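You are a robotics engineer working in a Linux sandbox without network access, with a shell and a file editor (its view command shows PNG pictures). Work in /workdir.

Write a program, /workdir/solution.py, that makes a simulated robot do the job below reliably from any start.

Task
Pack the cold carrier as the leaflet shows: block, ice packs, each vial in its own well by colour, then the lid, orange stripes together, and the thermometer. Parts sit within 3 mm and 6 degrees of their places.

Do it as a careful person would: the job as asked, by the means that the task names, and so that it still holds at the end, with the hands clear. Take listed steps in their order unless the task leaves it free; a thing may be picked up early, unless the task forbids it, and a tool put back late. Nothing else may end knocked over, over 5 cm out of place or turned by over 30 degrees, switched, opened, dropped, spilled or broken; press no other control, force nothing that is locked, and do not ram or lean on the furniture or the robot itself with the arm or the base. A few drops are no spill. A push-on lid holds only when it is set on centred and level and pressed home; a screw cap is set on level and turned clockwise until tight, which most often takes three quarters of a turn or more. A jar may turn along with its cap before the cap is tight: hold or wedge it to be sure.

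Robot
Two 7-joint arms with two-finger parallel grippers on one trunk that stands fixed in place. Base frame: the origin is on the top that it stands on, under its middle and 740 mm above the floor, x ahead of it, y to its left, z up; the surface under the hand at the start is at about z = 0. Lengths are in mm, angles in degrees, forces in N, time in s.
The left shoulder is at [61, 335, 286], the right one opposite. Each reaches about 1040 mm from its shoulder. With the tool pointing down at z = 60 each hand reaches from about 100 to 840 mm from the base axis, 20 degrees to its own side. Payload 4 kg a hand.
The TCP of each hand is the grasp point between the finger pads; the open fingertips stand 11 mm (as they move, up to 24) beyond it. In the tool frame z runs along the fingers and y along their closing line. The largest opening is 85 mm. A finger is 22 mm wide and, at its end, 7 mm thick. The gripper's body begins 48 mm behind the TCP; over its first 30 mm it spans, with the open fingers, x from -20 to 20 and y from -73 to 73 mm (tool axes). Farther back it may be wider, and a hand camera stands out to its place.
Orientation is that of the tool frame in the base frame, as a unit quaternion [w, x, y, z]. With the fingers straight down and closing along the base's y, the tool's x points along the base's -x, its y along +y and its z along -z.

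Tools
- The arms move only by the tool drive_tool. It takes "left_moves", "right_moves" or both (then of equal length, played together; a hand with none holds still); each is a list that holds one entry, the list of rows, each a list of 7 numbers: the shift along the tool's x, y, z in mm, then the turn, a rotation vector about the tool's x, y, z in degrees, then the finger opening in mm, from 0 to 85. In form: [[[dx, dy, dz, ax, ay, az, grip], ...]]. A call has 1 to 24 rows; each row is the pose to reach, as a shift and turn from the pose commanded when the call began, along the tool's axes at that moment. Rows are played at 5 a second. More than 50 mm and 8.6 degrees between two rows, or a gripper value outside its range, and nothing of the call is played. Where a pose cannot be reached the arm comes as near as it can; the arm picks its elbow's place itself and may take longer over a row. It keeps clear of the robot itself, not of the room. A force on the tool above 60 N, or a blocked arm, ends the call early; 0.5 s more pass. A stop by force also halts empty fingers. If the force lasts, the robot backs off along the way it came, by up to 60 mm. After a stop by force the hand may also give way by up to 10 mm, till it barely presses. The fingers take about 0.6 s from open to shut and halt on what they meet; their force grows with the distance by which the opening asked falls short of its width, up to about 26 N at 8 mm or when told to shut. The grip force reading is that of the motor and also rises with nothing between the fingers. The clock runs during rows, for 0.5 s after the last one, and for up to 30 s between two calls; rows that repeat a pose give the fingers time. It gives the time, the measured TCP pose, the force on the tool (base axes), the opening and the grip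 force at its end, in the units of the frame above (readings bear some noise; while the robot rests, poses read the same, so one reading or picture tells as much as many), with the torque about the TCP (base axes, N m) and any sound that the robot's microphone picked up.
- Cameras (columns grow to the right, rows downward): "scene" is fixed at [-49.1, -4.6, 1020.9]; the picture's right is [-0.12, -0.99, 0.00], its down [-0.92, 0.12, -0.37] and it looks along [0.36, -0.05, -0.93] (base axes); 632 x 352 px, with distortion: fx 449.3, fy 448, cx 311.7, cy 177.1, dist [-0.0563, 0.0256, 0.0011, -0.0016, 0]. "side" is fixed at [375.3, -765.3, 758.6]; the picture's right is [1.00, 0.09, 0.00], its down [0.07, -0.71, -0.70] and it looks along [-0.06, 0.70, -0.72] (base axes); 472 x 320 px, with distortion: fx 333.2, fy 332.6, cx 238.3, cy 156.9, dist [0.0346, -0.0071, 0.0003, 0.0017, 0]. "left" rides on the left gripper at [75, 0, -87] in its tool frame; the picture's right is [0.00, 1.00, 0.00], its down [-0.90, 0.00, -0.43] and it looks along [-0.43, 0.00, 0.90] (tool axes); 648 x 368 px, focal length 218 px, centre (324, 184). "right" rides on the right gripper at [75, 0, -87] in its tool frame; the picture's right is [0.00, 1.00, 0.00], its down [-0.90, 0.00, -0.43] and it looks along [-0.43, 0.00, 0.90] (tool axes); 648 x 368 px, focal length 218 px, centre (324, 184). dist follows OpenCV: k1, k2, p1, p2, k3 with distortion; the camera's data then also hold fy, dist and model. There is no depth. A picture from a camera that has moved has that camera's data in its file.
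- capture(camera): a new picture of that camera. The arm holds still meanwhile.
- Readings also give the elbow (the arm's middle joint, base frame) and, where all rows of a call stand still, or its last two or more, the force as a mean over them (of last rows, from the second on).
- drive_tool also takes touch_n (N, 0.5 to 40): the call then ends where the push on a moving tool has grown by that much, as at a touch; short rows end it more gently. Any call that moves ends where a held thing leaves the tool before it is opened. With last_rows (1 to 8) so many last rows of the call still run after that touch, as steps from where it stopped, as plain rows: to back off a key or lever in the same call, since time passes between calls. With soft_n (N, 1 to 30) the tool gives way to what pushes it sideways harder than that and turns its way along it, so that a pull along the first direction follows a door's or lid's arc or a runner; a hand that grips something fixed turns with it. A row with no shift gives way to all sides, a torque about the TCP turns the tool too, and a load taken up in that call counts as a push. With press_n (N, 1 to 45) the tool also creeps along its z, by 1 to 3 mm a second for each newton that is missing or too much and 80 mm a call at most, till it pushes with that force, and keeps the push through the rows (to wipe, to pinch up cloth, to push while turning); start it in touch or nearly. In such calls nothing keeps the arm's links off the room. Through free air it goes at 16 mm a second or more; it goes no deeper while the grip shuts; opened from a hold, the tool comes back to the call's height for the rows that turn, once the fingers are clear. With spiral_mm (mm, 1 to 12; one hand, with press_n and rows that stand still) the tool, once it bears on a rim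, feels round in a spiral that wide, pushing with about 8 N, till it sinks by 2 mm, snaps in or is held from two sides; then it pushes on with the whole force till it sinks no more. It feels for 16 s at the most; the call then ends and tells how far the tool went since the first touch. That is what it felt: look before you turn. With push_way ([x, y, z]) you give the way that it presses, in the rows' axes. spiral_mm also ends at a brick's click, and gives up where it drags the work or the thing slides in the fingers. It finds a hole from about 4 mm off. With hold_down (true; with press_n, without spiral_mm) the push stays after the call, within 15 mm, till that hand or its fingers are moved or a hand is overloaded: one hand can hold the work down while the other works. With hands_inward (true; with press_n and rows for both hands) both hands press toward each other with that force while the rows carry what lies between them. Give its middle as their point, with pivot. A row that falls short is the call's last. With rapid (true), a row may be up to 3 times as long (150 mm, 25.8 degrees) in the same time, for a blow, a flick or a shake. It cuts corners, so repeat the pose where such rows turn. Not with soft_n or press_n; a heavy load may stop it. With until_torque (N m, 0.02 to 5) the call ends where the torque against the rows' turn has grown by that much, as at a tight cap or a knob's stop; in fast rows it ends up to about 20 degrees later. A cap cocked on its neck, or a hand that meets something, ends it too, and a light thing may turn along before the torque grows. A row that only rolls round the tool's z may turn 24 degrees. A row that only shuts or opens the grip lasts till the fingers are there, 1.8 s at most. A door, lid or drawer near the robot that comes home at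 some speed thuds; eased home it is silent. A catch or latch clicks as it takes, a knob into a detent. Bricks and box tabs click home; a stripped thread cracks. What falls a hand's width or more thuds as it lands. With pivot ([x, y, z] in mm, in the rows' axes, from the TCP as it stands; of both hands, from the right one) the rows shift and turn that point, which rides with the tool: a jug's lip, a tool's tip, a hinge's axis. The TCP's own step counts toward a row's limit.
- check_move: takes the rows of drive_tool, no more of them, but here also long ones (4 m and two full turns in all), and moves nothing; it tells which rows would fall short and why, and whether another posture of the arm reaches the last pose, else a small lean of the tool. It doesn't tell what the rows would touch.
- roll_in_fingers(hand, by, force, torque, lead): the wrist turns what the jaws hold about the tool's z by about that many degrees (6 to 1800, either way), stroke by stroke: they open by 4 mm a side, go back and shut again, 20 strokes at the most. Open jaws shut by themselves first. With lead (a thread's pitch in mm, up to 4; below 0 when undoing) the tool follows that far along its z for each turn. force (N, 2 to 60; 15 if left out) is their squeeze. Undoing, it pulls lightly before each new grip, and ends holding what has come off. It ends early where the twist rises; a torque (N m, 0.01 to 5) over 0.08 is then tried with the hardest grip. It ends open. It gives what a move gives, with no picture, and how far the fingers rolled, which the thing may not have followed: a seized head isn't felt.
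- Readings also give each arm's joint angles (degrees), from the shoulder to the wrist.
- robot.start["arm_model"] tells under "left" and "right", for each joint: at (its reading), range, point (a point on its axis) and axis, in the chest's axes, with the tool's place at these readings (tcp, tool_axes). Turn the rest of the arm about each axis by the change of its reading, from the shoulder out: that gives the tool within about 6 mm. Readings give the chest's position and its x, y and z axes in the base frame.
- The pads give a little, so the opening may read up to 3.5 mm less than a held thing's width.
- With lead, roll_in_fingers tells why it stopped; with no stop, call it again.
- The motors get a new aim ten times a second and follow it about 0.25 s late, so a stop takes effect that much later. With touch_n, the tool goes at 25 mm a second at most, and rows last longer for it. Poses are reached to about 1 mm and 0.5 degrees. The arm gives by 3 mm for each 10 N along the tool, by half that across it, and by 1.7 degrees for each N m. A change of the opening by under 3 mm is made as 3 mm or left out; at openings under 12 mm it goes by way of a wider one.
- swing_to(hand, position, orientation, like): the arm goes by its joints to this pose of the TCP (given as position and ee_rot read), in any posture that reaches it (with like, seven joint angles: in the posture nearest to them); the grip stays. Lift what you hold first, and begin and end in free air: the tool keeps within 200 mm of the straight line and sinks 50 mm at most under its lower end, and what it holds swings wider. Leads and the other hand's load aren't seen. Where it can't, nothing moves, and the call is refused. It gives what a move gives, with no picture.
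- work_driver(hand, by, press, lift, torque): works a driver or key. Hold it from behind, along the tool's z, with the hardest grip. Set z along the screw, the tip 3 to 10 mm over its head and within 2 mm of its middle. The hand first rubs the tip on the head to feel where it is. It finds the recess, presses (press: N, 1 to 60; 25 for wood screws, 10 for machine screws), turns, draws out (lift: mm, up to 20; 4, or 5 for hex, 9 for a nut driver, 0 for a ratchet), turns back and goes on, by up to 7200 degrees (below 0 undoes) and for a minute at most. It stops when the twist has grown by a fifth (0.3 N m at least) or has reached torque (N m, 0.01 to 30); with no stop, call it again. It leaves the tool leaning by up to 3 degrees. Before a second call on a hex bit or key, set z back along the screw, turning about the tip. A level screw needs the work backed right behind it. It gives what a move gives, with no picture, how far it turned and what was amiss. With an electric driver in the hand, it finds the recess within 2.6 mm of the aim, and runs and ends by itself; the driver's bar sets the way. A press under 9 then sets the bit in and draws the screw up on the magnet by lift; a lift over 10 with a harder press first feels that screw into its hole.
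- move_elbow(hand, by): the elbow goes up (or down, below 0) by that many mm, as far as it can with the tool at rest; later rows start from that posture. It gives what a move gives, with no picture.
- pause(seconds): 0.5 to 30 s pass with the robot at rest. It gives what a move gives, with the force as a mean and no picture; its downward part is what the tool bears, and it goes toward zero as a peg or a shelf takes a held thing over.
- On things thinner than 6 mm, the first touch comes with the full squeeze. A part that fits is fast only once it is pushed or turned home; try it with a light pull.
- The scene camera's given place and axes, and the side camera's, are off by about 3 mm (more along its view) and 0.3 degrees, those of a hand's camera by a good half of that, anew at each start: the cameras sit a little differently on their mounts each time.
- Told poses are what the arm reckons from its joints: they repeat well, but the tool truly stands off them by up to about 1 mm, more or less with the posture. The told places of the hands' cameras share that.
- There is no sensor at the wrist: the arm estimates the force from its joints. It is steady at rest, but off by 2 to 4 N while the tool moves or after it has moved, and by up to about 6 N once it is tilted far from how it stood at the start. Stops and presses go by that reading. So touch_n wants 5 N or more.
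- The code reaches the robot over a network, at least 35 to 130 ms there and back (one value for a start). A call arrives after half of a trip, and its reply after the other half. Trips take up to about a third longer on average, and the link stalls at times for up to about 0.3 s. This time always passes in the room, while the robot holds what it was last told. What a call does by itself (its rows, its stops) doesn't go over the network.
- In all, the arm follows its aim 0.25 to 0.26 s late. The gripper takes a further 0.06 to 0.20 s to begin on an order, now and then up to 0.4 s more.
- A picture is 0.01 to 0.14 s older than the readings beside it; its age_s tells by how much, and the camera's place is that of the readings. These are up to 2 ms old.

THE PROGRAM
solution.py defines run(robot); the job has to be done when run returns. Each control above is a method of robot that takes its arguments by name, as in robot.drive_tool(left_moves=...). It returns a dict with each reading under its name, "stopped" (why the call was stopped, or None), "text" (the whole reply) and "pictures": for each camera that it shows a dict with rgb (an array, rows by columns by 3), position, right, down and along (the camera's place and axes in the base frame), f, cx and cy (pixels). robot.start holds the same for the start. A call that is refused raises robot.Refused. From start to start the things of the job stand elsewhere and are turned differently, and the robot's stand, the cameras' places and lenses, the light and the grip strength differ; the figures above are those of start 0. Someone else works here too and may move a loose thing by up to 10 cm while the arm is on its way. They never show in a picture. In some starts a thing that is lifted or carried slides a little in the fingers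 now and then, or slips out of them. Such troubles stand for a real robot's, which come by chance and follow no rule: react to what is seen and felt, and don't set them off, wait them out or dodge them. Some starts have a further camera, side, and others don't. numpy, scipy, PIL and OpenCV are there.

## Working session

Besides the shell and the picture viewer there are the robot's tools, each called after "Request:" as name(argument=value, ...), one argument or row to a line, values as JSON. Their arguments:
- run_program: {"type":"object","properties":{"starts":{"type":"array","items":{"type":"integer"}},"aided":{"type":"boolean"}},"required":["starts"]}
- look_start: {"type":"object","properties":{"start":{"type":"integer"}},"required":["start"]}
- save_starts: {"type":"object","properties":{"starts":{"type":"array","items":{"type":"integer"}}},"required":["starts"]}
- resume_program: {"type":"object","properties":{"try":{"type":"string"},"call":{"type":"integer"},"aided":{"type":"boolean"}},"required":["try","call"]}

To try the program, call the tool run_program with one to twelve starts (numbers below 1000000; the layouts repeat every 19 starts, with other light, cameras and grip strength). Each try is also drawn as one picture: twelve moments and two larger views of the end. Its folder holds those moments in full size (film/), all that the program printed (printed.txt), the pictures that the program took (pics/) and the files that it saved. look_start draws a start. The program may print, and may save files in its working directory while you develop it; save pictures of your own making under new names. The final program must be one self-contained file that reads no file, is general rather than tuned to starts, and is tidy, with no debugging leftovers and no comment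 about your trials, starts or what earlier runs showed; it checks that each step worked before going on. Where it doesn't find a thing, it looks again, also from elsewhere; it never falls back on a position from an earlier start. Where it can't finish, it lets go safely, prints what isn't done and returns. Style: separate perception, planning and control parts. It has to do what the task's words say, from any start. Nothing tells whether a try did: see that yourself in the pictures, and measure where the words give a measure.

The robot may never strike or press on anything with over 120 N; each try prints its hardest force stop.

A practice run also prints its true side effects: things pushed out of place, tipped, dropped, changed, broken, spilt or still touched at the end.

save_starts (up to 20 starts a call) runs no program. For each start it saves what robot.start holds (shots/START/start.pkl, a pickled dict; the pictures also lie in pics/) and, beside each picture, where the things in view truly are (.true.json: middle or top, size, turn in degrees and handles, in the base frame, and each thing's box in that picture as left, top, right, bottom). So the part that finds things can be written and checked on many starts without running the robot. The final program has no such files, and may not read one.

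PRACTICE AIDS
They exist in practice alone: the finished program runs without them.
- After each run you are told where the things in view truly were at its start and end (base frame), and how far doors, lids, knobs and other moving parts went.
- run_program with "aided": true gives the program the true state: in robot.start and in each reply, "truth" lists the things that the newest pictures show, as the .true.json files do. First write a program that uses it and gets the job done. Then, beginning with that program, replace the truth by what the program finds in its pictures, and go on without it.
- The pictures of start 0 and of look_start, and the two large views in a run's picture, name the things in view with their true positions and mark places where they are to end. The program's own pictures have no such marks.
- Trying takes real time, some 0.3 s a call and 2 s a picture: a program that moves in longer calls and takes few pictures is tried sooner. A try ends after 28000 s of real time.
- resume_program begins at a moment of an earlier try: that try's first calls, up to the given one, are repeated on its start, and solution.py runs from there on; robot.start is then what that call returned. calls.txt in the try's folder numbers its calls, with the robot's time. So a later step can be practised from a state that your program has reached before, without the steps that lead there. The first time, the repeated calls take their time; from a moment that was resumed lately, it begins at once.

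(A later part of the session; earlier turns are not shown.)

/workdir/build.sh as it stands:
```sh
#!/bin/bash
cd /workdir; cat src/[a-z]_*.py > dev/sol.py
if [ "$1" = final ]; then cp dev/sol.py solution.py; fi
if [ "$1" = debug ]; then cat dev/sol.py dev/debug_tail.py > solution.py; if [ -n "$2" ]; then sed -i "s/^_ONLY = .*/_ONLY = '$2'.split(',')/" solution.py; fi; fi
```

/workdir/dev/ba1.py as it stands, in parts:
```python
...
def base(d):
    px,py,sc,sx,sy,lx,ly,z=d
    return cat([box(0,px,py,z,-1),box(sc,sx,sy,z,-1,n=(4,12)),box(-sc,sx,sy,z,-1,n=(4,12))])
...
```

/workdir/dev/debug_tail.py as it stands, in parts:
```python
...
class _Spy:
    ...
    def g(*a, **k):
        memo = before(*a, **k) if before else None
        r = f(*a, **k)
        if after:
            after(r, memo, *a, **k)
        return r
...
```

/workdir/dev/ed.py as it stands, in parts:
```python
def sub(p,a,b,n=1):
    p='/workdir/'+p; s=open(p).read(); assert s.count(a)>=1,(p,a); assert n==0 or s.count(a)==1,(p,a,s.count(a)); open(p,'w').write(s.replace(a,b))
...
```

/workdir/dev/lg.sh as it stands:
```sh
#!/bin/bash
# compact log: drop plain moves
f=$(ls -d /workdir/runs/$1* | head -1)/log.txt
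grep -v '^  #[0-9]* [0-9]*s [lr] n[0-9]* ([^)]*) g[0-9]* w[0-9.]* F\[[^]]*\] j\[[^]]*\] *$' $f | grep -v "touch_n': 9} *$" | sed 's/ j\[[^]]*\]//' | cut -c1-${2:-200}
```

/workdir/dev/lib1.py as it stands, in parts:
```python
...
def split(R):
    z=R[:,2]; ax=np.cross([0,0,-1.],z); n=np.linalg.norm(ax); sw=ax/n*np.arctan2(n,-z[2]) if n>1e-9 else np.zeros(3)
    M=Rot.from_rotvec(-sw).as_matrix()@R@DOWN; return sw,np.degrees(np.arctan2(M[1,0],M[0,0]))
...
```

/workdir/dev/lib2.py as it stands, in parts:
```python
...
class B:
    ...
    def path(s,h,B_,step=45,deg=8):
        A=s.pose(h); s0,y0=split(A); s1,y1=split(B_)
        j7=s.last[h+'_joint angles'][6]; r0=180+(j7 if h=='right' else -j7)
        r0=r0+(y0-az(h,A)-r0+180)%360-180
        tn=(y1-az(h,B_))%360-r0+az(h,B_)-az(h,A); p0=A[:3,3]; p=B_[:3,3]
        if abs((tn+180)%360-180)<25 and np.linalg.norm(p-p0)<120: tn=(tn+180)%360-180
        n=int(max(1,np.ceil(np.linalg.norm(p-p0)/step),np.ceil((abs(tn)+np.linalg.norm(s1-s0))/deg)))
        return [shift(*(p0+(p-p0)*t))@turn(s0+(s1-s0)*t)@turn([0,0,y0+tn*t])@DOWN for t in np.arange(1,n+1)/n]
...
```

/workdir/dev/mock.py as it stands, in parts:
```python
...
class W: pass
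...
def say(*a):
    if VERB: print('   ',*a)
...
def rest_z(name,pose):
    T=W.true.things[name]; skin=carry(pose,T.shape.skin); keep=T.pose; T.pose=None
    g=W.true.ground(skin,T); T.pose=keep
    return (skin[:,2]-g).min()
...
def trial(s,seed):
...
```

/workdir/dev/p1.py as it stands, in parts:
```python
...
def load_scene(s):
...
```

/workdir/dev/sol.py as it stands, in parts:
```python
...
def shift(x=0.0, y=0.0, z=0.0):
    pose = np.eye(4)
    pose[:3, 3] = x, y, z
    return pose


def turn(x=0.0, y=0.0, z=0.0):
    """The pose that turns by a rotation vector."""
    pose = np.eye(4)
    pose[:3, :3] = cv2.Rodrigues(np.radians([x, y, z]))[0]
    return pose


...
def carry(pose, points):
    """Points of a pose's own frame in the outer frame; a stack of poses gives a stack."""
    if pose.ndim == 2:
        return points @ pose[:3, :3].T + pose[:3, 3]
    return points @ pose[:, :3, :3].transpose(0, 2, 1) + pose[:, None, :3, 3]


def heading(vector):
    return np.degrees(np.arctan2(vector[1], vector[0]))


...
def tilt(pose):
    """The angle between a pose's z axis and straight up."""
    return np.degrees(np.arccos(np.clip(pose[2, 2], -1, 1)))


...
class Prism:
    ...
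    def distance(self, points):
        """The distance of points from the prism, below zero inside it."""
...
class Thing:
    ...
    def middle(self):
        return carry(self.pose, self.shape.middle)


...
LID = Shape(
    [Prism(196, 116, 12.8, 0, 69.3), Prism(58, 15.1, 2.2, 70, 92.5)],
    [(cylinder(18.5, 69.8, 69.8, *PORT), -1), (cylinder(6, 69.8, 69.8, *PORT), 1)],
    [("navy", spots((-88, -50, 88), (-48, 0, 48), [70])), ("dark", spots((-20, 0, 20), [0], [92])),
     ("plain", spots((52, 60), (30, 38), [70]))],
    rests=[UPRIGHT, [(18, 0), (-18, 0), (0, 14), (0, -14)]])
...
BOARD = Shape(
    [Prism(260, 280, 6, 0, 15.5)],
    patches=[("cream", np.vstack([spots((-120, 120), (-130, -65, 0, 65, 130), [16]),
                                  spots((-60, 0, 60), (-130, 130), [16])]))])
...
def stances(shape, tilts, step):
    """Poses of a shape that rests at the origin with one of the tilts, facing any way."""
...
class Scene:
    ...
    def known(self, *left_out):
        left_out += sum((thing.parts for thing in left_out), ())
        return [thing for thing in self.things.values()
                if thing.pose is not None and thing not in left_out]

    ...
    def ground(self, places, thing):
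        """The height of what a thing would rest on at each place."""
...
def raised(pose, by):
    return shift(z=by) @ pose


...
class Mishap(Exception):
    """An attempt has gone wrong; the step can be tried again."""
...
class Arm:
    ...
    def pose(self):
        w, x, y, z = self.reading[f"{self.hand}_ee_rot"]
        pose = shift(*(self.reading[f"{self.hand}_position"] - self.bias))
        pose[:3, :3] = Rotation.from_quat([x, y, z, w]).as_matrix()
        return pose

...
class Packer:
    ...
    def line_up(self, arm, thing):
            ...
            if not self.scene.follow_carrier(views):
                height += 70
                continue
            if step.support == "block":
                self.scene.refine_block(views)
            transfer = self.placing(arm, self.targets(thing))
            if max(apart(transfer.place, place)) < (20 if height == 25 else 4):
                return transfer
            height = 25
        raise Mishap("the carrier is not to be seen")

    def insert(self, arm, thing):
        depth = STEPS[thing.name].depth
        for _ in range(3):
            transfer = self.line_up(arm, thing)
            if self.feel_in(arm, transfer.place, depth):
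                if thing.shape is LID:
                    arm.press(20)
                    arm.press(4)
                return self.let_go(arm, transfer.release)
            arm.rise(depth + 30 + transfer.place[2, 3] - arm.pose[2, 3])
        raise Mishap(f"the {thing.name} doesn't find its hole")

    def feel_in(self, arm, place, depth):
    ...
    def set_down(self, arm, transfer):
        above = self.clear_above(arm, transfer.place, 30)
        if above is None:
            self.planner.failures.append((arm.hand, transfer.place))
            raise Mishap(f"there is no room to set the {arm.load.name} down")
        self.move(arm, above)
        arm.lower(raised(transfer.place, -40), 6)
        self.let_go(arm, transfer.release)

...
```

```bash
cd /workdir/dev; export OMP_NUM_THREADS=1 OPENBLAS_NUM_THREADS=1; python3 mock.py "[4]" "[64]" -v 2>&1 | head -30
```

```text
    pick block right c29 (347,-233,65 l0 y-179) (432,-49,72 l0 y-110)
    pick first ice pack right c27 (309,164,80 l0 y-178) (409,-113,90 l0 y159)
    DROP first ice pack at [ 300. -124.    9.] t90
    Trying again: the first ice pack has slipped.
    pick first ice pack left c198 (273,-118,24 l35 y-13) (414,-98,74 l54 y69)
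    Trying again: the carrier is not to be seen.
    pick first ice pack left c186 (260,0,24 l34 y45) (414,-98,74 l54 y69)
    Trying again: the carrier is not to be seen.
    pick first ice pack left c186 (260,0,24 l34 y45) (414,-98,74 l54 y69)
    Trying again: the carrier is not to be seen.
    pick first ice pack left c186 (260,0,24 l34 y45) (414,-98,74 l54 y69)
    Trying again: the carrier is not to be seen.
    pick first ice pack left c186 (260,0,24 l34 y45) (414,-98,74 l54 y69)
    Trying again: the carrier is not to be seen.
    pick first ice pack left c186 (260,0,24 l34 y45) (414,-98,74 l54 y69)
    Trying again: the carrier is not to be seen.
    pick first ice pack left c186 (260,0,24 l34 y45) (414,-98,74 l54 y69)
    Trying again: the carrier is not to be seen.
    pick first ice pack left c186 (260,0,24 l34 y45) (414,-98,74 l54 y69)
    Trying again: the carrier is not to be seen.
64 7 seed 4 **FAIL the first ice pack won't go in calls 241 rows 1832 pics 125 swings 0 5s
       DROP first ice pack at [ 300. -124.    9.] t90
       first ice pack l c186 (260,0,24 l34 y45)>(414,-98,74 l54 y69)
       first ice pack l c186 (260,0,24 l34 y45)>(414,-98,74 l54 y69)
       Trying again: the carrier is not to be seen.
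       Trying again: the carrier is not to be seen.
```

```bash
cd /workdir/dev; cat > sl.py <<'E'
import re,glob,numpy as np
for f in sorted(glob.glob('../runs/0*_start*/log.txt')):
    L=open(f).read().split('\n'); base=None; tp=None; t=0
    for i,l in enumerate(L):
        m=re.match(r'find\[\d+\] (base|packed carrier) ok .*?\[([-\d.]+),([-\d.]+),[-\d.]+ t[\d.]+ y([-\d.]+)',l)
        if m: base=[float(x) for x in m.groups()[1:]]
        m=re.match(r'  #\d+ (\d+)s .*?\(([-\d.]+),([-\d.]+),([-\d.]+) ',l)
        if m: t0,t=t,int(m[1]); tool=m.groups()[1:]
        if l.startswith('== insert') or l.startswith('== set_down'): tp=t
        m=re.match(r'!! MISHAP the (.*) has slipped',l)
        if m:
            for k in L[i:]:
                q=re.match(r'find\[\d+\] %s ok .*?\[([-\d.]+),([-\d.]+),([-\d.]+) t([\d.]+)'%m[1],k)
                if q:
                    d=np.array([float(q[1]),float(q[2])])-base[:2]; a=np.radians(base[2])
                    print(f[8:20],m[1],'call %d..%ds after pick'%(t0-tp,t-tp),'rel carrier (%.0f,%.0f) z%s t%s'%(d@[np.cos(a),np.sin(a)],d@[-np.sin(a),np.cos(a)],q[3],q[4])); break
E
python3 sl.py
```

```text
015_start12/ lid call 0..5s after pick rel carrier (3,7) z99.0 t0.1
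015_start12/ lid call 48..61s after pick rel carrier (3,6) z98.2 t0.0
016_start3/l second ice pack call 0..2s after pick rel carrier (20,295) z24.8 t90.0
016_start9/l lid call 4..7s after pick rel carrier (523,255) z83.9 t19.0
016_start9/l lid call 0..4s after pick rel carrier (523,255) z83.9 t19.0
016_start9/l lid call 13..16s after pick rel carrier (506,251) z95.1 t16.3
016_start9/l lid call 0..4s after pick rel carrier (506,251) z95.1 t16.3
016_start9/l lid call 5..8s after pick rel carrier (526,247) z51.2 t0.0
016_start9/l lid call 0..4s after pick rel carrier (526,247) z51.2 t0.0
016_start9/l lid call 4..6s after pick rel carrier (526,247) z51.2 t0.0
016_start9/l lid call 9..12s after pick rel carrier (529,243) z51.6 t0.1
016_start9/l lid call 0..4s after pick rel carrier (529,243) z51.6 t0.1
016_start9/l lid call 9..12s after pick rel carrier (524,249) z51.4 t0.1
016_start9/l lid call 0..5s after pick rel carrier (524,249) z51.4 t0.1
016_start9/l lid call 8..11s after pick rel carrier (526,247) z51.5 t0.1
016_start9/l lid call 0..5s after pick rel carrier (526,247) z51.5 t0.1
016_start9/l lid call 8..11s after pick rel carrier (529,256) z51.2 t0.1
016_start9/l lid call 0..5s after pick rel carrier (529,256) z51.2 t0.1
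016_start9/l lid call 7..11s after pick rel carrier (521,252) z51.2 t0.1
016_start9/l lid call 0..5s after pick rel carrier (521,252) z51.2 t0.1
017_start4/l white vial call 0..2s after pick rel carrier (8,-227) z21.7 t90.0
018_start92/ block call 0..3s after pick rel carrier (36,-27) z73.2 t0.0
018_start92/ first ice pack call 0..2s after pick rel carrier (-108,194) z48.6 t0.1
019_start101 yellow vial call 0..3s after pick rel carrier (-140,-189) z21.4 t90.0
019_start101 yellow vial call 0..3s after pick rel carrier (-69,-72) z6.6 t90.0
025_start101 second ice pack call 0..2s after pick rel carrier (-68,255) z24.7 t90.0
025_start107 first ice pack call 0..1s after pick rel carrier (137,-255) z37.5 t16.2
025_start111 thermometer call 0..3s after pick rel carrier (260,-242) z15.5 t90.0
027_start115 first ice pack call 0..2s after pick rel carrier (370,70) z23.6 t89.9
027_start119 block call 4..5s after pick rel carrier (23,-101) z27.8 t90.0
027_start119 block call 0..4s after pick rel carrier (-2,-120) z31.5 t28.1
031_start135 first ice pack call 0..5s after pick rel carrier (-143,-4) z33.0 t0.0
031_start135 blue vial call 0..2s after pick rel carrier (6,-193) z41.5 t0.0
031_start139 block call 0..2s after pick rel carrier (20,-176) z37.6 t0.0
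031_start140 red vial call 0..3s after pick rel carrier (-196,-53) z22.5 t90.0
032_start145 first ice pack call 0..2s after pick rel carrier (134,-274) z47.4 t34.8
032_start145 blue vial call 0..3s after pick rel carrier (62,181) z40.5 t0.0
033_start149 second ice pack call 0..1s after pick rel carrier (-111,318) z44.4 t14.6
033_start149 blue vial call 0..4s after pick rel carrier (126,-60) z6.3 t90.0
033_start150 first ice pack call 0..1s after pick rel carrier (-123,210) z24.1 t90.0
```

```bash
cd /workdir/dev; cat ed.py; cat > e1.py <<'E'
from ed import *
sub(G,'''            height = 25
        raise Mishap("the carrier is not to be seen")
''','''            height = 25
        self.planner.failures.append((arm.hand, place))
        raise Mishap("the carrier is not to be seen")
''')
sub(G,'''        raise Mishap(f"the {thing.name} doesn't find its hole")
''','''        self.planner.failures.append((arm.hand, transfer.place))
        raise Mishap(f"the {thing.name} doesn't find its hole")
''')
E
python3 e1.py; cd ..; ./build.sh debug; cd dev; export OMP_NUM_THREADS=1 OPENBLAS_NUM_THREADS=1; python3 mock.py "[4]" "[64]" -v 2>&1 | head -30
```

```text
def sub(p,a,b,n=1):
    p='/workdir/'+p; s=open(p).read(); assert s.count(a)>=1,(p,a); assert n==0 or s.count(a)==1,(p,a,s.count(a)); open(p,'w').write(s.replace(a,b))
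def between(p,a,b,new):
    p='/workdir/'+p; s=open(p).read(); i=s.index(a); j=s.index(b,i+1) if b else len(s); open(p,'w').write(s[:i]+new+s[j:])
A,B,C,D,E,F,G=['src/'+n+'.py' for n in('a_geometry','b_things','c_perception','d_scene','e_planning','f_control','g_job')]
    pick block right c29 (347,-233,65 l0 y-179) (432,-49,72 l0 y-110)
    pick first ice pack right c27 (309,164,80 l0 y-178) (409,-113,90 l0 y159)
    DROP first ice pack at [ 300. -124.    9.] t90
    Trying again: the first ice pack has slipped.
    pick first ice pack left c198 (273,-118,24 l35 y-13) (414,-98,74 l54 y69)
    Trying again: the carrier is not to be seen.
    pick first ice pack left c226 (260,0,24 l34 y45) (414,-98,74 l54 y69)
    Trying again: the carrier is not to be seen.
    pick first ice pack left c197 (299,39,24 l34 y45) (269,9,60 l54 y45)
    pick first ice pack left c19 (279,19,73 l0 y135) (409,-113,90 l0 y159)
    pick second ice pack left c30 (310,264,81 l10 y-178) (459,13,92 l9 y159)
    pick green vial right c15 (349,-465,56 l0 y155) (407,-76,96 l0 y-140)
    pick red vial right c20 (315,-399,59 l9 y167) (421,-42,96 l9 y-140)
    pick white vial right c10 (387,-399,60 l0 y178) (431,-12,96 l0 y-140)
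    pick yellow vial right c43 (244,-372,59 l19 y168) (439,-88,98 l19 y159)
    DROP yellow vial at [ 209. -339.    6.] t90
    Trying again: the yellow vial has slipped.
    pick yellow vial left c282 (209,-339,25 l0 y138) (280,0,25 l0 y-135)
    pick yellow vial left c174 (260,-19,25 l45 y-135) (449,-73,92 l44 y-140)
    pick black vial right c24 (315,-334,60 l10 y-174) (448,-53,96 l9 y-170)
    pick blue vial right c23 (387,-334,59 l0 y167) (457,-22,96 l0 y159)
    pick lid left c19 (449,217,113 l0 y91) (432,-49,138 l0 y-110)
    pick thermometer right c10 (463,-232,62 l0 y-171) (419,14,136 l0 y-95)
64 7 seed 4 ok calls 309 rows 2176 pics 133 swings 0 45s
       Trying again: the carrier is not to be seen.
       Trying again: the carrier is not to be seen.
```

```bash
cd /workdir/dev; cat > mock2.py <<'E'
"""Like mock.py, but things fall onto the carrier."""
import mock
from mock import *
def random_pose(name,near,rng,reach,tilts=None):
    T=W.true.things[name]; keep=T.pose; T.pose=None; B=W.true.things['base'].pose
    if T.shape is LID: T.pose=keep; return None
    for _ in range(600):
        xy=carry(B,np.array([rng.uniform(-95,95),rng.uniform(-55,55),0]))[:2]
        p=shift(*xy,0)@turn(z=rng.uniform(0,360))@stances(T.shape,[tilts[rng.integers(len(tilts))]],50)[0]
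        p=raised(p,-rest_z(name,p)); skin=carry(p,T.shape.skin); g=W.true.ground(skin,T)
        mid=carry(p,T.shape.middle)
        if W.true.ground(mid[None],T)[0]<g.max()-0.1: continue
        gap=min(min(so.distance(carry(inv(o.pose),skin)).min() for so in o.shape.solids) for o in W.true.known() if o.shape is not BOARD)
        if gap>-0.8: T.pose=keep; W.odd.append('rel %s'%carry(inv(B),mid).round()); return p
    T.pose=keep; return None
mock.random_pose=random_pose
if __name__=='__main__':
    a=sys.argv[1:]; mock.VERB='-v' in a; a=[x for x in a if x!='-v']
    for seed in eval(a[0]):
        for s in eval(a[1]): trial(s,seed)
E
export OMP_NUM_THREADS=1 OPENBLAS_NUM_THREADS=1; nohup nice python3 mock2.py "[1,2]" "range(59,78)" > /tmp/mock2.txt 2>&1 &
```

```text
(no output)
```

Request:
run_program(
  starts=[153,154,155,156,157,158],
  aided=true,
)

```text
start 153: the program ran to its end; ended at 481 s after 382 calls; force stops 0; side effects: none; picture: runs/034_start153/film.png
truly, at the start (base frame, mm): cold carrier base middle [445.0, 147.0, 26.0], turned 101.0 degrees; cold block middle [450.0, -17.0, 37.0], turned -170.0 degrees; cold carrier lid middle [447.0, 408.0, 63.0], turned -90.0 degrees; frozen vial middle [362.0, -33.0, 29.0], turned -90.0 degrees; frozen vial middle [362.0, -108.0, 29.0], turned -90.0 degrees; frozen vial middle [362.0, -183.0, 29.0], turned -90.0 degrees; frozen vial middle [297.0, -33.0, 29.0], turned -90.0 degrees; frozen vial middle [297.0, -108.0, 29.0], turned -90.0 degrees; frozen vial middle [191.0, -167.0, 25.0], turned 2.0 degrees; ice pack middle [307.0, 458.0, 37.0], turned -90.0 degrees; ice pack middle [307.0, 358.0, 37.0], turned -90.0 degrees; dial thermometer middle [462.0, -183.0,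 28.0], turned -90.0 degrees; vial board middle [387.0, -108.0, 19.0], turned -90.0 degrees; ice pack board middle [387.0, 408.0, 8.0], turned -90.0 degrees; teal t-shirt middle [404.0, 680.0, 49.0], its own corners (two of the hem, then the upper outer ends) [[413.0, 587.0, 10.0], [385.0, 690.0, 7.0], [534.0, 599.0, 17.0], [344.0, 612.0, 6.0]], the middle of its top edge [436.0, 789.0, 10.0], 12% lying open; cold carrier leaflet middle [644.0, 150.0, 133.0], turned -90.0 degrees
truly, at the end (base frame, mm): cold carrier base middle [445.0, 147.0, 26.0], turned 101.0 degrees; cold block middle [446.0, 147.0, 45.0], turned -79.0 degrees; cold carrier lid middle [446.0, 147.0, 89.0], turned 101.0 degrees; frozen vial middle [460.0, 149.0, 65.0], turned -73.0 degrees; frozen vial middle [454.0, 182.0, 65.0], turned -50.0 degrees; frozen vial middle [439.0, 110.0, 65.0], turned -86.0 degrees; frozen vial middle [433.0, 144.0, 65.0], turned -54.0 degrees; frozen vial middle [426.0, 177.0, 65.0], turned -55.0 degrees; frozen vial middle [467.0, 116.0, 65.0], turned 59.0 degrees; ice pack middle [458.0, 80.0, 49.0], turned -79.0 degrees; ice pack middle [431.0, 214.0, 49.0], turned -79.0 degrees; dial thermometer middle [402.0, 195.0, 102.0], turned 100.0 degrees; teal t-shirt middle [404.0, 680.0, 49.0], its own corners (two of the hem, then the upper outer ends) [[413.0, 587.0, 10.0], [385.0, 690.0, 7.0], [534.0, 599.0, 17.0], [344.0, 612.0, 6.0]], the middle of its top edge [436.0, 789.0, 10.0], 12% lying open; laundry basket middle [427.0, 688.0, 43.0], turned 0.0 degrees; ice pack board middle [387.0, 408.0, 8.0], turned -90.0 degrees
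Trying again: the block has slipped.
The carrier is packed.
calls 382 time 480.8 cpu 69

start 154: the program ran to its end; ended at 540 s after 385 calls; force stops 0; side effects: none; picture: runs/034_start154/film.png
truly, at the start (base frame, mm): cold carrier base middle [422.0, 193.0, 26.0], turned -2.0 degrees; cold block middle [450.0, -43.0, 37.0], turned 138.0 degrees; cold carrier lid middle [446.0, 419.0, 63.0], turned -91.0 degrees; frozen vial middle [362.0, -33.0, 29.0], turned -90.0 degrees; frozen vial middle [362.0, -108.0, 29.0], turned -90.0 degrees; frozen vial middle [362.0, -183.0, 29.0], turned -90.0 degrees; frozen vial middle [297.0, -33.0, 29.0], turned -90.0 degrees; frozen vial middle [222.0, -98.0, 6.0], turned 101.0 degrees; frozen vial middle [196.0, -181.0, 25.0], turned -135.0 degrees; ice pack middle [307.0, 471.0, 37.0], turned -91.0 degrees; ice pack middle [306.0, 371.0, 37.0], turned -91.0 degrees; dial thermometer middle [390.0, -278.0, 24.0], turned 44.0 degrees; teal t-shirt middle [404.0, 680.0, 49.0], its own corners (two of the hem, then the upper outer ends) [[413.0, 587.0, 10.0], [385.0, 690.0, 7.0], [534.0, 599.0, 17.0], [344.0, 612.0, 6.0]], the middle of its top edge [436.0, 789.0, 10.0], 12% lying open; ice pack board middle [386.0, 420.0, 8.0], turned -91.0 degrees; vial board middle [387.0, -108.0, 19.0], turned -90.0 degrees; laundry basket middle [427.0, 688.0, 43.0], turned 0.0 degrees
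truly, at the end (base frame, mm): cold carrier base middle [422.0, 193.0, 26.0], turned -2.0 degrees; cold block middle [422.0, 193.0, 45.0], turned 179.0 degrees; cold carrier lid middle [423.0, 193.0, 89.0], turned -2.0 degrees; frozen vial middle [422.0, 179.0, 65.0], turned -65.0 degrees; frozen vial middle [457.0, 178.0, 65.0], turned -61.0 degrees; frozen vial middle [389.0, 208.0, 65.0], turned -52.0 degrees; frozen vial middle [423.0, 207.0, 65.0], turned -54.0 degrees; frozen vial middle [457.0, 207.0, 65.0], turned 40.0 degrees; frozen vial middle [388.0, 180.0, 65.0], turned -88.0 degrees; ice pack middle [354.0, 195.0, 49.0], turned 178.0 degrees; ice pack middle [489.0, 192.0, 49.0], turned 178.0 degrees; dial thermometer middle [480.0, 226.0, 102.0], turned -2.0 degrees; teal t-shirt middle [404.0, 680.0, 49.0], its own corners (two of the hem, then the upper outer ends) [[413.0, 587.0, 10.0], [385.0, 690.0, 7.0], [534.0, 599.0, 17.0], [344.0, 612.0, 6.0]], the middle of its top edge [436.0, 789.0, 10.0], 12% lying open; laundry basket middle [427.0, 688.0, 43.0], turned 0.0 degrees; ice pack board middle [386.0, 420.0, 8.0], turned -91.0 degrees
The carrier is packed.
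calls 385 time 539.9 cpu 89

start 155: the program ran to its end; ended at 553 s after 408 calls; force stops 0; side effects: none; picture: runs/034_start155/film.png
truly, at the start (base frame, mm): cold carrier base middle [324.0, -65.0, 26.0], turned 7.0 degrees; cold block middle [435.0, -230.0, 37.0], turned 78.0 degrees; cold carrier lid middle [440.0, 214.0, 63.0], turned -90.0 degrees; frozen vial middle [362.0, -233.0, 29.0], turned -90.0 degrees; frozen vial middle [362.0, -308.0, 29.0], turned -90.0 degrees; frozen vial middle [362.0, -383.0, 29.0], turned -90.0 degrees; frozen vial middle [297.0, -233.0, 29.0], turned -90.0 degrees; frozen vial middle [297.0, -308.0, 29.0], turned -90.0 degrees; frozen vial middle [344.0, -447.0, 25.0], turned 108.0 degrees; ice pack middle [300.0, 264.0, 37.0], turned -90.0 degrees; ice pack middle [300.0, 164.0, 37.0], turned -90.0 degrees; dial thermometer middle [540.0, -506.0, 24.0], turned 20.0 degrees; cold carrier leaflet middle [644.0, -50.0, 133.0], turned -90.0 degrees; vial board middle [387.0, -308.0, 19.0], turned -90.0 degrees; ice pack board middle [380.0, 214.0, 8.0], turned -90.0 degrees
truly, at the end (base frame, mm): cold carrier base middle [324.0, -65.0, 26.0], turned 7.0 degrees; cold block middle [324.0, -65.0, 45.0], turned 7.0 degrees; cold carrier lid middle [325.0, -64.0, 89.0], turned 6.0 degrees; frozen vial middle [326.0, -79.0, 65.0], turned -63.0 degrees; frozen vial middle [360.0, -74.0, 65.0], turned -18.0 degrees; frozen vial middle [289.0, -55.0, 65.0], turned -44.0 degrees; frozen vial middle [323.0, -51.0, 65.0], turned -69.0 degrees; frozen vial middle [357.0, -47.0, 65.0], turned -60.0 degrees; frozen vial middle [293.0, -82.0, 65.0], turned -170.0 degrees; ice pack middle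 [256.0, -72.0, 49.0], turned 6.0 degrees; dial thermometer middle [376.0, -24.0, 102.0], turned 6.0 degrees; teal t-shirt middle [404.0, 480.0, 49.0], its own corners (two of the hem, then the upper outer ends) [[413.0, 387.0, 10.0], [385.0, 490.0, 7.0], [534.0, 399.0, 17.0], [344.0, 412.0, 6.0]], the middle of its top edge [436.0, 589.0, 10.0], 12% lying open; laundry basket middle [427.0, 488.0, 43.0], turned 0.0 degrees; vial board middle [387.0, -308.0, 19.0], turned -90.0 degrees
The carrier is packed.
calls 408 time 553.2 cpu 88

start 156: the program ran to its end; ended at 512 s after 388 calls; force stops 0; side effects: none; picture: runs/034_start156/film.png
truly, at the start (base frame, mm): cold carrier base middle [325.0, -77.0, 26.0], turned -4.0 degrees; cold block middle [396.0, -228.0, 37.0], turned 110.0 degrees; cold carrier lid middle [399.0, 201.0, 63.0], turned 1.0 degrees; frozen vial middle [297.0, -290.0, 29.0], turned -78.0 degrees; frozen vial middle [313.0, -363.0, 29.0], turned -78.0 degrees; frozen vial middle [328.0, -437.0, 29.0], turned -78.0 degrees; frozen vial middle [233.0, -304.0, 29.0], turned -78.0 degrees; frozen vial middle [249.0, -377.0, 29.0], turned -78.0 degrees; frozen vial middle [193.0, -444.0, 25.0], turned -61.0 degrees; ice pack middle [250.0, 219.0, 37.0], turned -90.0 degrees; ice pack middle [249.0, 119.0, 37.0], turned -90.0 degrees; dial thermometer middle [426.0, -416.0, 28.0], turned -78.0 degrees; cold carrier leaflet middle [594.0, -100.0, 133.0], turned -90.0 degrees; vial board middle [337.0, -358.0, 19.0], turned -78.0 degrees; ice pack board middle [330.0, 169.0, 8.0], turned -90.0 degrees
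truly, at the end (base frame, mm): cold carrier base middle [325.0, -77.0, 26.0], turned -4.0 degrees; cold block middle [326.0, -77.0, 45.0], turned 176.0 degrees; cold carrier lid middle [326.0, -77.0, 89.0], turned -4.0 degrees; frozen vial middle [325.0, -91.0, 65.0], turned -32.0 degrees; frozen vial middle [359.0, -93.0, 65.0], turned -24.0 degrees; frozen vial middle [292.0, -61.0, 65.0], turned -32.0 degrees; frozen vial middle [327.0, -63.0, 65.0], turned -54.0 degrees; frozen vial middle [361.0, -65.0, 65.0], turned -49.0 degrees; frozen vial middle [291.0, -89.0, 65.0], turned 52.0 degrees; ice pack middle [393.0, -81.0, 49.0], turned 176.0 degrees; ice pack middle [257.0, -72.0, 49.0], turned 176.0 degrees; dial thermometer middle [383.0, -46.0, 102.0], turned -3.0 degrees; teal t-shirt middle [354.0, 430.0, 49.0], its own corners (two of the hem, then the upper outer ends) [[363.0, 337.0, 10.0], [335.0, 440.0, 7.0], [484.0, 349.0, 17.0], [294.0, 362.0, 6.0]], the middle of its top edge [386.0, 539.0, 10.0], 12% lying open; laundry basket middle [377.0, 438.0, 43.0], turned 0.0 degrees; vial board middle [337.0, -358.0, 19.0], turned -78.0 degrees
The carrier is packed.
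calls 388 time 511.7 cpu 68

start 157: the program ran to its end; ended at 469 s after 360 calls; force stops 0; side effects: none; picture: runs/034_start157/film.png
truly, at the start (base frame, mm): cold carrier base middle [390.0, -51.0, 26.0], turned 25.0 degrees; cold block middle [440.0, -238.0, 37.0], turned -44.0 degrees; cold carrier lid middle [448.0, 211.0, 63.0], turned -92.0 degrees; frozen vial middle [362.0, -233.0, 29.0], turned -90.0 degrees; frozen vial middle [362.0, -308.0, 29.0], turned -90.0 degrees; frozen vial middle [396.0, -479.0, 25.0], turned -11.0 degrees; frozen vial middle [297.0, -233.0, 29.0], turned -90.0 degrees; frozen vial middle [297.0, -308.0, 29.0], turned -90.0 degrees; frozen vial middle [359.0, -471.0, 25.0], turned 147.0 degrees; ice pack middle [309.0, 266.0, 37.0], turned -92.0 degrees; ice pack middle [306.0, 166.0, 37.0], turned -92.0 degrees; dial thermometer middle [462.0, -383.0, 28.0], turned -90.0 degrees; cold carrier leaflet middle [644.0, -50.0, 133.0], turned -90.0 degrees; vial board middle [387.0, -308.0, 19.0], turned -90.0 degrees; ice pack board middle [388.0, 213.0, 8.0], turned -92.0 degrees
truly, at the end (base frame, mm): cold carrier base middle [390.0, -51.0, 26.0], turned 25.0 degrees; cold block middle [390.0, -50.0, 45.0], turned 25.0 degrees; cold carrier lid middle [390.0, -50.0, 89.0], turned 25.0 degrees; frozen vial middle [397.0, -62.0, 65.0], turned -74.0 degrees; frozen vial middle [427.0, -48.0, 65.0], turned -66.0 degrees; frozen vial middle [354.0, -53.0, 65.0], turned 59.0 degrees; frozen vial middle [385.0, -38.0, 65.0], turned -76.0 degrees; frozen vial middle [415.0, -24.0, 65.0], turned -53.0 degrees; frozen vial middle [366.0, -77.0, 65.0], turned -155.0 degrees; ice pack middle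 [452.0, -22.0, 49.0], turned -155.0 degrees; ice pack middle [328.0, -80.0, 49.0], turned -155.0 degrees; dial thermometer middle [426.0, 5.0, 102.0], turned 26.0 degrees; teal t-shirt middle [404.0, 480.0, 49.0], its own corners (two of the hem, then the upper outer ends) [[413.0, 387.0, 10.0], [385.0, 490.0, 7.0], [534.0, 399.0, 17.0], [344.0, 412.0, 6.0]], the middle of its top edge [436.0, 589.0, 10.0], 12% lying open; laundry basket middle [427.0, 488.0, 43.0], turned 0.0 degrees; vial board middle [387.0, -308.0, 19.0], turned -90.0 degrees
The carrier is packed.
calls 360 time 468.9 cpu 66

start 158: the program ran to its end; ended at 461 s after 359 calls; force stops 0; side effects: none; picture: runs/034_start158/film.png
truly, at the start (base frame, mm): cold carrier base middle [413.0, -72.0, 26.0], turned 5.0 degrees; cold block middle [448.0, -246.0, 37.0], turned 69.0 degrees; cold carrier lid middle [472.0, 213.0, 63.0], turned -89.0 degrees; frozen vial middle [362.0, -233.0, 29.0], turned -90.0 degrees; frozen vial middle [362.0, -308.0, 29.0], turned -90.0 degrees; frozen vial middle [362.0, -383.0, 29.0], turned -90.0 degrees; frozen vial middle [297.0, -233.0, 29.0], turned -90.0 degrees; frozen vial middle [297.0, -308.0, 29.0], turned -90.0 degrees; frozen vial middle [320.0, -448.0, 25.0], turned -157.0 degrees; ice pack middle [302.0, 257.0, 37.0], turned -89.0 degrees; ice pack middle [304.0, 157.0, 37.0], turned -89.0 degrees; dial thermometer middle [462.0, -383.0, 28.0], turned -90.0 degrees; vial board middle [387.0, -308.0, 19.0], turned -90.0 degrees; cold carrier leaflet middle [646.0, -33.0, 133.0], turned -90.0 degrees; ice pack board middle [383.0, 208.0, 8.0], turned -89.0 degrees
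truly, at the end (base frame, mm): cold carrier base middle [413.0, -72.0, 26.0], turned 5.0 degrees; cold block middle [414.0, -73.0, 45.0], turned 5.0 degrees; cold carrier lid middle [414.0, -71.0, 89.0], turned 5.0 degrees; frozen vial middle [414.0, -87.0, 65.0], turned -62.0 degrees; frozen vial middle [449.0, -84.0, 65.0], turned -72.0 degrees; frozen vial middle [378.0, -62.0, 65.0], turned -53.0 degrees; frozen vial middle [412.0, -58.0, 65.0], turned -73.0 degrees; frozen vial middle [446.0, -56.0, 65.0], turned -61.0 degrees; frozen vial middle [381.0, -89.0, 65.0], turned -42.0 degrees; ice pack middle [482.0, -67.0, 49.0], turned -176.0 degrees; ice pack middle [346.0, -78.0, 49.0], turned -175.0 degrees; dial thermometer middle [467.0, -32.0, 102.0], turned 5.0 degrees; teal t-shirt middle [404.0, 480.0, 49.0], its own corners (two of the hem, then the upper outer ends) [[413.0, 387.0, 10.0], [385.0, 490.0, 7.0], [534.0, 399.0, 17.0], [344.0, 412.0, 6.0]], the middle of its top edge [436.0, 589.0, 10.0], 12% lying open; laundry basket middle [427.0, 488.0, 43.0], turned 0.0 degrees; vial board middle [387.0, -308.0, 19.0], turned -90.0 degrees
The carrier is packed.
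calls 359 time 460.7 cpu 66
```

```bash
cd /workdir/dev; grep -c " ok " /tmp/mock2.txt; grep -A3 "\*\*" /tmp/mock2.txt | cut -c1-130 | head -70; pgrep -f mock2; ./lg.sh 034_start155 130 | grep "find.*ice"
```

```text
26
3986
find[7] first ice pack ok 0.66/0.64 hint 0.00 [300.0,164.1,35.9 t0.0 y90.1] err(0.0,0.1,-1.1) true t0 y-90.0  2.4s
find[8] second ice pack ok 0.64/0.04 hint 0.00 [299.6,264.3,35.8 t0.0 y-90.0] err(-0.4,0.3,-1.2) true t0 y-90.0  2.4s
find[21] first ice pack ok 0.57/0.00 hint 0.57 [299.9,163.7,35.7 t0.0 y90.4] err(-0.1,-0.3,-1.3) true t0 y-90.0  0.5s
find[25] first ice pack ok 0.72/0.00 hint 0.72 [256.6,-72.3,49.7 t0.0 y-174.2] err(0.6,-0.3,0.7) true t0 y6.0  0.1s
find[26] second ice pack ok 0.63/0.00 hint 0.59 [300.0,263.9,36.9 t0.2 y-89.6] err(-0.0,-0.1,-0.1) true t0 y-90.0  0.4s
find[30] second ice pack ok 0.69/0.00 hint 0.69 [392.2,-57.5,50.3 t0.9 y-173.6] err(0.2,-0.5,1.3) true t0 y-173.0  0.1s
```

```bash
cd /workdir; cat runs/03[2-4]_*/log.txt | grep -o "sound[^}]*\|click[^}]*\|thud[^}]*" | sort | uniq -c | sort -rn | head; sed -n 60,75p dev/debug_tail.py; ls start0 start0/pics
```

```text
      1 thud'
                _log('  #%d %.0fs %s%s n%d %s g%.0f w%.1f F%s j%s %s%s%s' % (
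                    _G["n"], r["time_s"], h[0], '' if name == 'drive_tool' else ' ' + name, len(rows), _d(T), rows[-1][6], r[h + "_gripper_width"],
                    np.round(r[h + "_ft_force"]).astype(int).tolist(), np.round(r[h + "_joint angles"]).astype(int).tolist(),
                    opts or '', ' STOP ' + str(r["stopped"]).replace('the force on the tool changed by as much as was asked','touch').split('; the commanded')[0].replace('stopped in ','')[:160] if r["stopped"] else '', ' ' + str(extra)[:300] if extra else ''))
            return r
        return call


def _wrap(cls, name, after=None, before=None):
    f = getattr(cls, name)

    def g(*a, **k):
        memo = before(*a, **k) if before else None
        r = f(*a, **k)
        if after:
            after(r, memo, *a, **k)
start0:
pics

start0/pics:
000_left.json
000_left.png
000_right.json
000_right.png
000_scene.json
000_scene.png
000_side.json
000_side.png
```

View /workdir/start0/pics/000_scene.png

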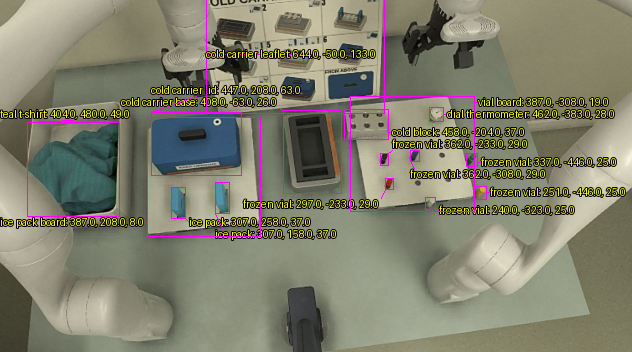

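```bash
cd /workdir/dev; export OMP_NUM_THREADS=1 OPENBLAS_NUM_THREADS=1; sed -n 1,40p p1.py | head -45; python3 - <<'E'
import sys; sys.path.insert(0,'.')
from mock import *
for s in range(57,76):
    S=load_scene(s); T=S.things; o=T['leaflet'].middle if T['leaflet'].pose is not None else np.zeros(3)
    f=lambda n:'%s(%d,%d%s)'%(n[:3],*T[n].middle[:2],' t%d'%tilt(T[n].pose) if tilt(T[n].pose)>5 else '')
    print(s%19,'leaf',o[:2].round(),f('base'),'y%d'%heading(T['base'].pose[:,0]),f('block'),f('lid'),f('thermometer'),*[f(n) for n in T if 'vial' in n and abs(T[n].middle[2]-29)>1])
E
```

```text
import sys; sys.path.insert(0,'/workdir/dev')
from s3 import *
class R: pass
def load_scene(s):
    f='/workdir/view/scene%d.pkl'%s
    S=Scene()
    for n,(p,vb) in pickle.load(open(f,'rb')).items():
        S.things[n].pose=p
        if vb: S.things[n].shape=VIAL_BOARD; S.holes+=[carry(p,h.middle) for h,_ in VIAL_BOARD.marks]
        if 'ice' in n: S.holes+=list(carry(p,spots([0],(-20,20),[0])))
    ib=[t for t in S.known() if t.shape is BOARD][0]
    return S
def desc(T): return '(%d,%d,%d l%d y%d)'%(*T[:3,3],np.degrees(np.arccos(np.clip(-T[2,2],-1,1))),heading(-T[:,0]))
if __name__=='__main__':
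  for s in map(int,sys.argv[1:]):
    S=load_scene(s); P=Packer.__new__(Packer); P.scene=S; P.planner=Planner(S); P.arms={}
    for h in SHOULDERS: a=R(); a.aim=parking(h); P.arms[h]=a
    out=[]
    for n in STEPS:
        th=S.things[n]
        for k in range(3):
            t=time.time(); tr,direct=P.plan(th,P.arms)
            if tr is None: out.append('**%s NONE'%n); break
            pose=th.pose; th.pose=None; L=Thing(n,th.shape,inv(tr.grasp.pose))
            hov=P.planner.in_the_clear(tr.hand,raised(tr.place,STEPS[n].depth+25),tr.grasp.width,L)
            r=None if hov is None else next(P.planner.routes(tr.hand,tr.pick,hov,tr.grasp.width,L),None)
            th.pose=pose; h2=P.planner.in_the_clear(tr.hand,tr.pick@shift(z=-70),tr.opening)
            r2=None if h2 is None else next(P.planner.routes(tr.hand,P.arms[tr.hand].aim,h2,tr.opening),None)
            th.pose=tr.place@inv(tr.grasp.pose)
            odd=tr.cost>45 or not r or not r2 or not direct or time.time()-t>2
            if odd: out.append('%s%s %s c%d %s>%s o%d/%d %s %.0fs'%('' if r and r2 else '**',n,tr.hand[0],tr.cost,desc(tr.pick),desc(tr.place),tr.opening,tr.release,r and (len(r),int(max(q[2,3] for q in r))),time.time()-t))
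            if hov is not None: P.arms[tr.hand].aim=hov
            if direct: break
        th.pose=S.seat(n)
    print(s,s%19,'\n      '.join(out),flush=True)Traceback (most recent call last):
  File "<stdin>", line 4, in <module>
  File "/workdir/dev/p1.py", line 7, in load_scene
    for n,(p,vb) in pickle.load(open(f,'rb')).items():
                                ~~~~^^^^^^^^
FileNotFoundError: [Errno 2] No such file or directory: '/workdir/view/scene57.pkl'
```

```bash
cd /workdir/dev; export OMP_NUM_THREADS=1 OPENBLAS_NUM_THREADS=1; python3 - <<'E'
import sys; sys.path.insert(0,'.')
from mock import *
for s in range(59,78):
    S=load_scene(s); T=S.things; o=T['leaflet'].middle if T['leaflet'].pose is not None else np.zeros(3)
    f=lambda n:'%s(%d,%d%s)'%(n[:3],*T[n].middle[:2],' t%d'%tilt(T[n].pose) if tilt(T[n].pose)>5 else '')
    print(s%19,'leaf',o[:2].round(),f('base'),'y%d'%heading(T['base'].pose[:,0]),f('block'),f('lid'),f('thermometer'),*[f(n) for n in T if 'vial' in n and abs(T[n].middle[2]-29)>2])
E
grep -c " ok " /tmp/mock2.txt; grep -A3 "\*\*" /tmp/mock2.txt | cut -c1-130 | head -40
```

```text
2 leaf [669. 125.] bas(421,194) y-1 blo(450,-42) lid(446,420) the(389,-278 t179) yel(195,-180) whi(220,-98 t89)
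3 leaf [666. -51.] bas(324,-64) y6 blo(436,-229) lid(440,214) the(540,-506 t179) yel(344,-446)
4 leaf [616. -99.] bas(325,-75) y-3 blo(396,-226) lid(399,202) the(425,-412 t9) yel(192,-442)
5 leaf [665. -49.] bas(389,-51) y25 blo(439,-237) lid(447,211) the(462,-381) gre(396,-478)
6 leaf [669. -34.] bas(414,-72) y4 blo(448,-246) lid(473,212) the(464,-383) yel(320,-447)
7 leaf [665. -48.] bas(432,-49) y69 blo(347,-233) lid(449,217) the(463,-232) gre(349,-465) yel(239,-370)
8 leaf [669. 131.] bas(356,193) y-7 blo(472,-26) lid(444,419) the(456,-179 t6) gre(374,-255) yel(202,-244)
9 leaf [565. -50.] bas(188,-46) y45 blo(376,-214) lid(366,237) the(483,-306 t179) yel(225,-473) whi(139,-346)
10 leaf [665. 150.] bas(372,193) y-6 blo(454,-26) lid(496,451) the(595,-79 t89) gre(416,-254) yel(363,-258)
11 leaf [665. -49.] bas(372,-59) y-157 blo(435,-236) lid(421,223) the(523,-451 t86) gre(372,-455) whi(238,-320)
12 leaf [666. 150.] bas(428,189) y176 blo(443,-25) lid(527,439) the(530,-193 t41) gre(350,-259)
13 leaf [666. -48.] bas(335,-63) y173 blo(462,-267) lid(441,211) the(464,-382) gre(356,-470) yel(177,-430)
14 leaf [565. 151.] bas(188,148) y99 blo(396,-82) lid(346,408) the(363,-183 t6) yel(76,-187)
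15 leaf [665. -63.] bas(359,-86) y-2 blo(462,-268) lid(447,207) the(463,-382)
16 leaf [666. -50.] bas(395,-66) y-4 blo(467,-280) lid(447,208) the(566,-433 t179) yel(329,-446)
17 leaf [570. -65.] bas(201,-30) y-33 blo(393,-274) lid(324,232) the(363,-382 t6) yel(219,-445)
18 leaf [664. 150.] bas(326,190) y-175 blo(434,20) lid(446,408) the(604,-152 t179)
0 leaf [665. -52.] bas(407,-64) y0 blo(457,-205) lid(446,206) the(462,-382)
1 leaf [666. 149.] bas(445,146) y100 blo(450,-17) lid(447,406) the(461,-184 t6)
26
```

```bash
cd /workdir/dev; tail -4 /tmp/mock2.txt | cut -c1-150; ps aux | grep mock2 | head -2; awk '/ ok /{print $NF}' /tmp/mock2.txt | tr '\n' ' '; cat > mock3.py <<'E'
"""Like mock.py, on rearranged layouts."""
import mock
from mock import *
_load=mock.load_scene
def load(s):
    S=W.true=_load(59+s%19); rng=np.random.default_rng(s); T=S.things
    lx,ly=T['leaflet'].middle[:2]
    d=shift(rng.choice([565,615,665,665,715])-lx,rng.choice([-250,-150,-50,-50,50,150])-ly)
    for t in S.known(): t.pose=d@t.pose
    S.holes=[carry(d,h) for h in S.holes]
    def put(n,reach,tilts):
        p=random_pose(n,T[n].middle,rng,reach,tilts)
        if p is not None and abs(p[1,3])<600 and p[0,3]<T['leaflet'].pose[0,3]+30: T[n].pose=p
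    put('base',70,[(0,0)]); put('block',60,[(0,0)]); put('lid',80,[(0,0)])
    if rng.uniform()<.6: put('thermometer',170,[(90,0),(180,0)])
    for n in rng.choice([n for n in T if 'vial' in n],rng.integers(4),replace=False): put(n,150,[(0,0),(0,0),(0,0),(90,0)])
    W.layout=' '.join('%s(%d,%d t%d)'%(n[:3],*t.middle[:2],tilt(t.pose)) for n,t in T.items() if t.pose is not None)
    say(W.layout)
    return S
mock.load_scene=load
if __name__=='__main__':
    a=sys.argv[1:]; mock.VERB='-v' in a; a=[x for x in a if x!='-v']
    for s in eval(a[0]): trial(s,0)
E
export OMP_NUM_THREADS=1 OPENBLAS_NUM_THREADS=1; nohup nice python3 mock3.py "range(1000,1080)" > /tmp/mock3.txt 2>&1 &
```

```text
63 6 seed 2 ok calls 239 rows 1626 pics 91 swings 0 46s
64 7 seed 2 ok calls 231 rows 1583 pics 89 swings 0 6s
65 8 seed 2 ok calls 236 rows 1658 pics 91 swings 0 46s
66 9 seed 2 ok calls 268 rows 1991 pics 96 swings 0 51s
agent     4214  0.0  0.0   4148  2576 ?        R    19:06   0:00 grep mock2
84s 54s 121s 15s 75s 38s 28s 49s 56s 19s 6s 71s 11s 34s 69s 54s 59s 6s 40s 61s 39s 38s 7s 46s 6s 46s 51s 
```

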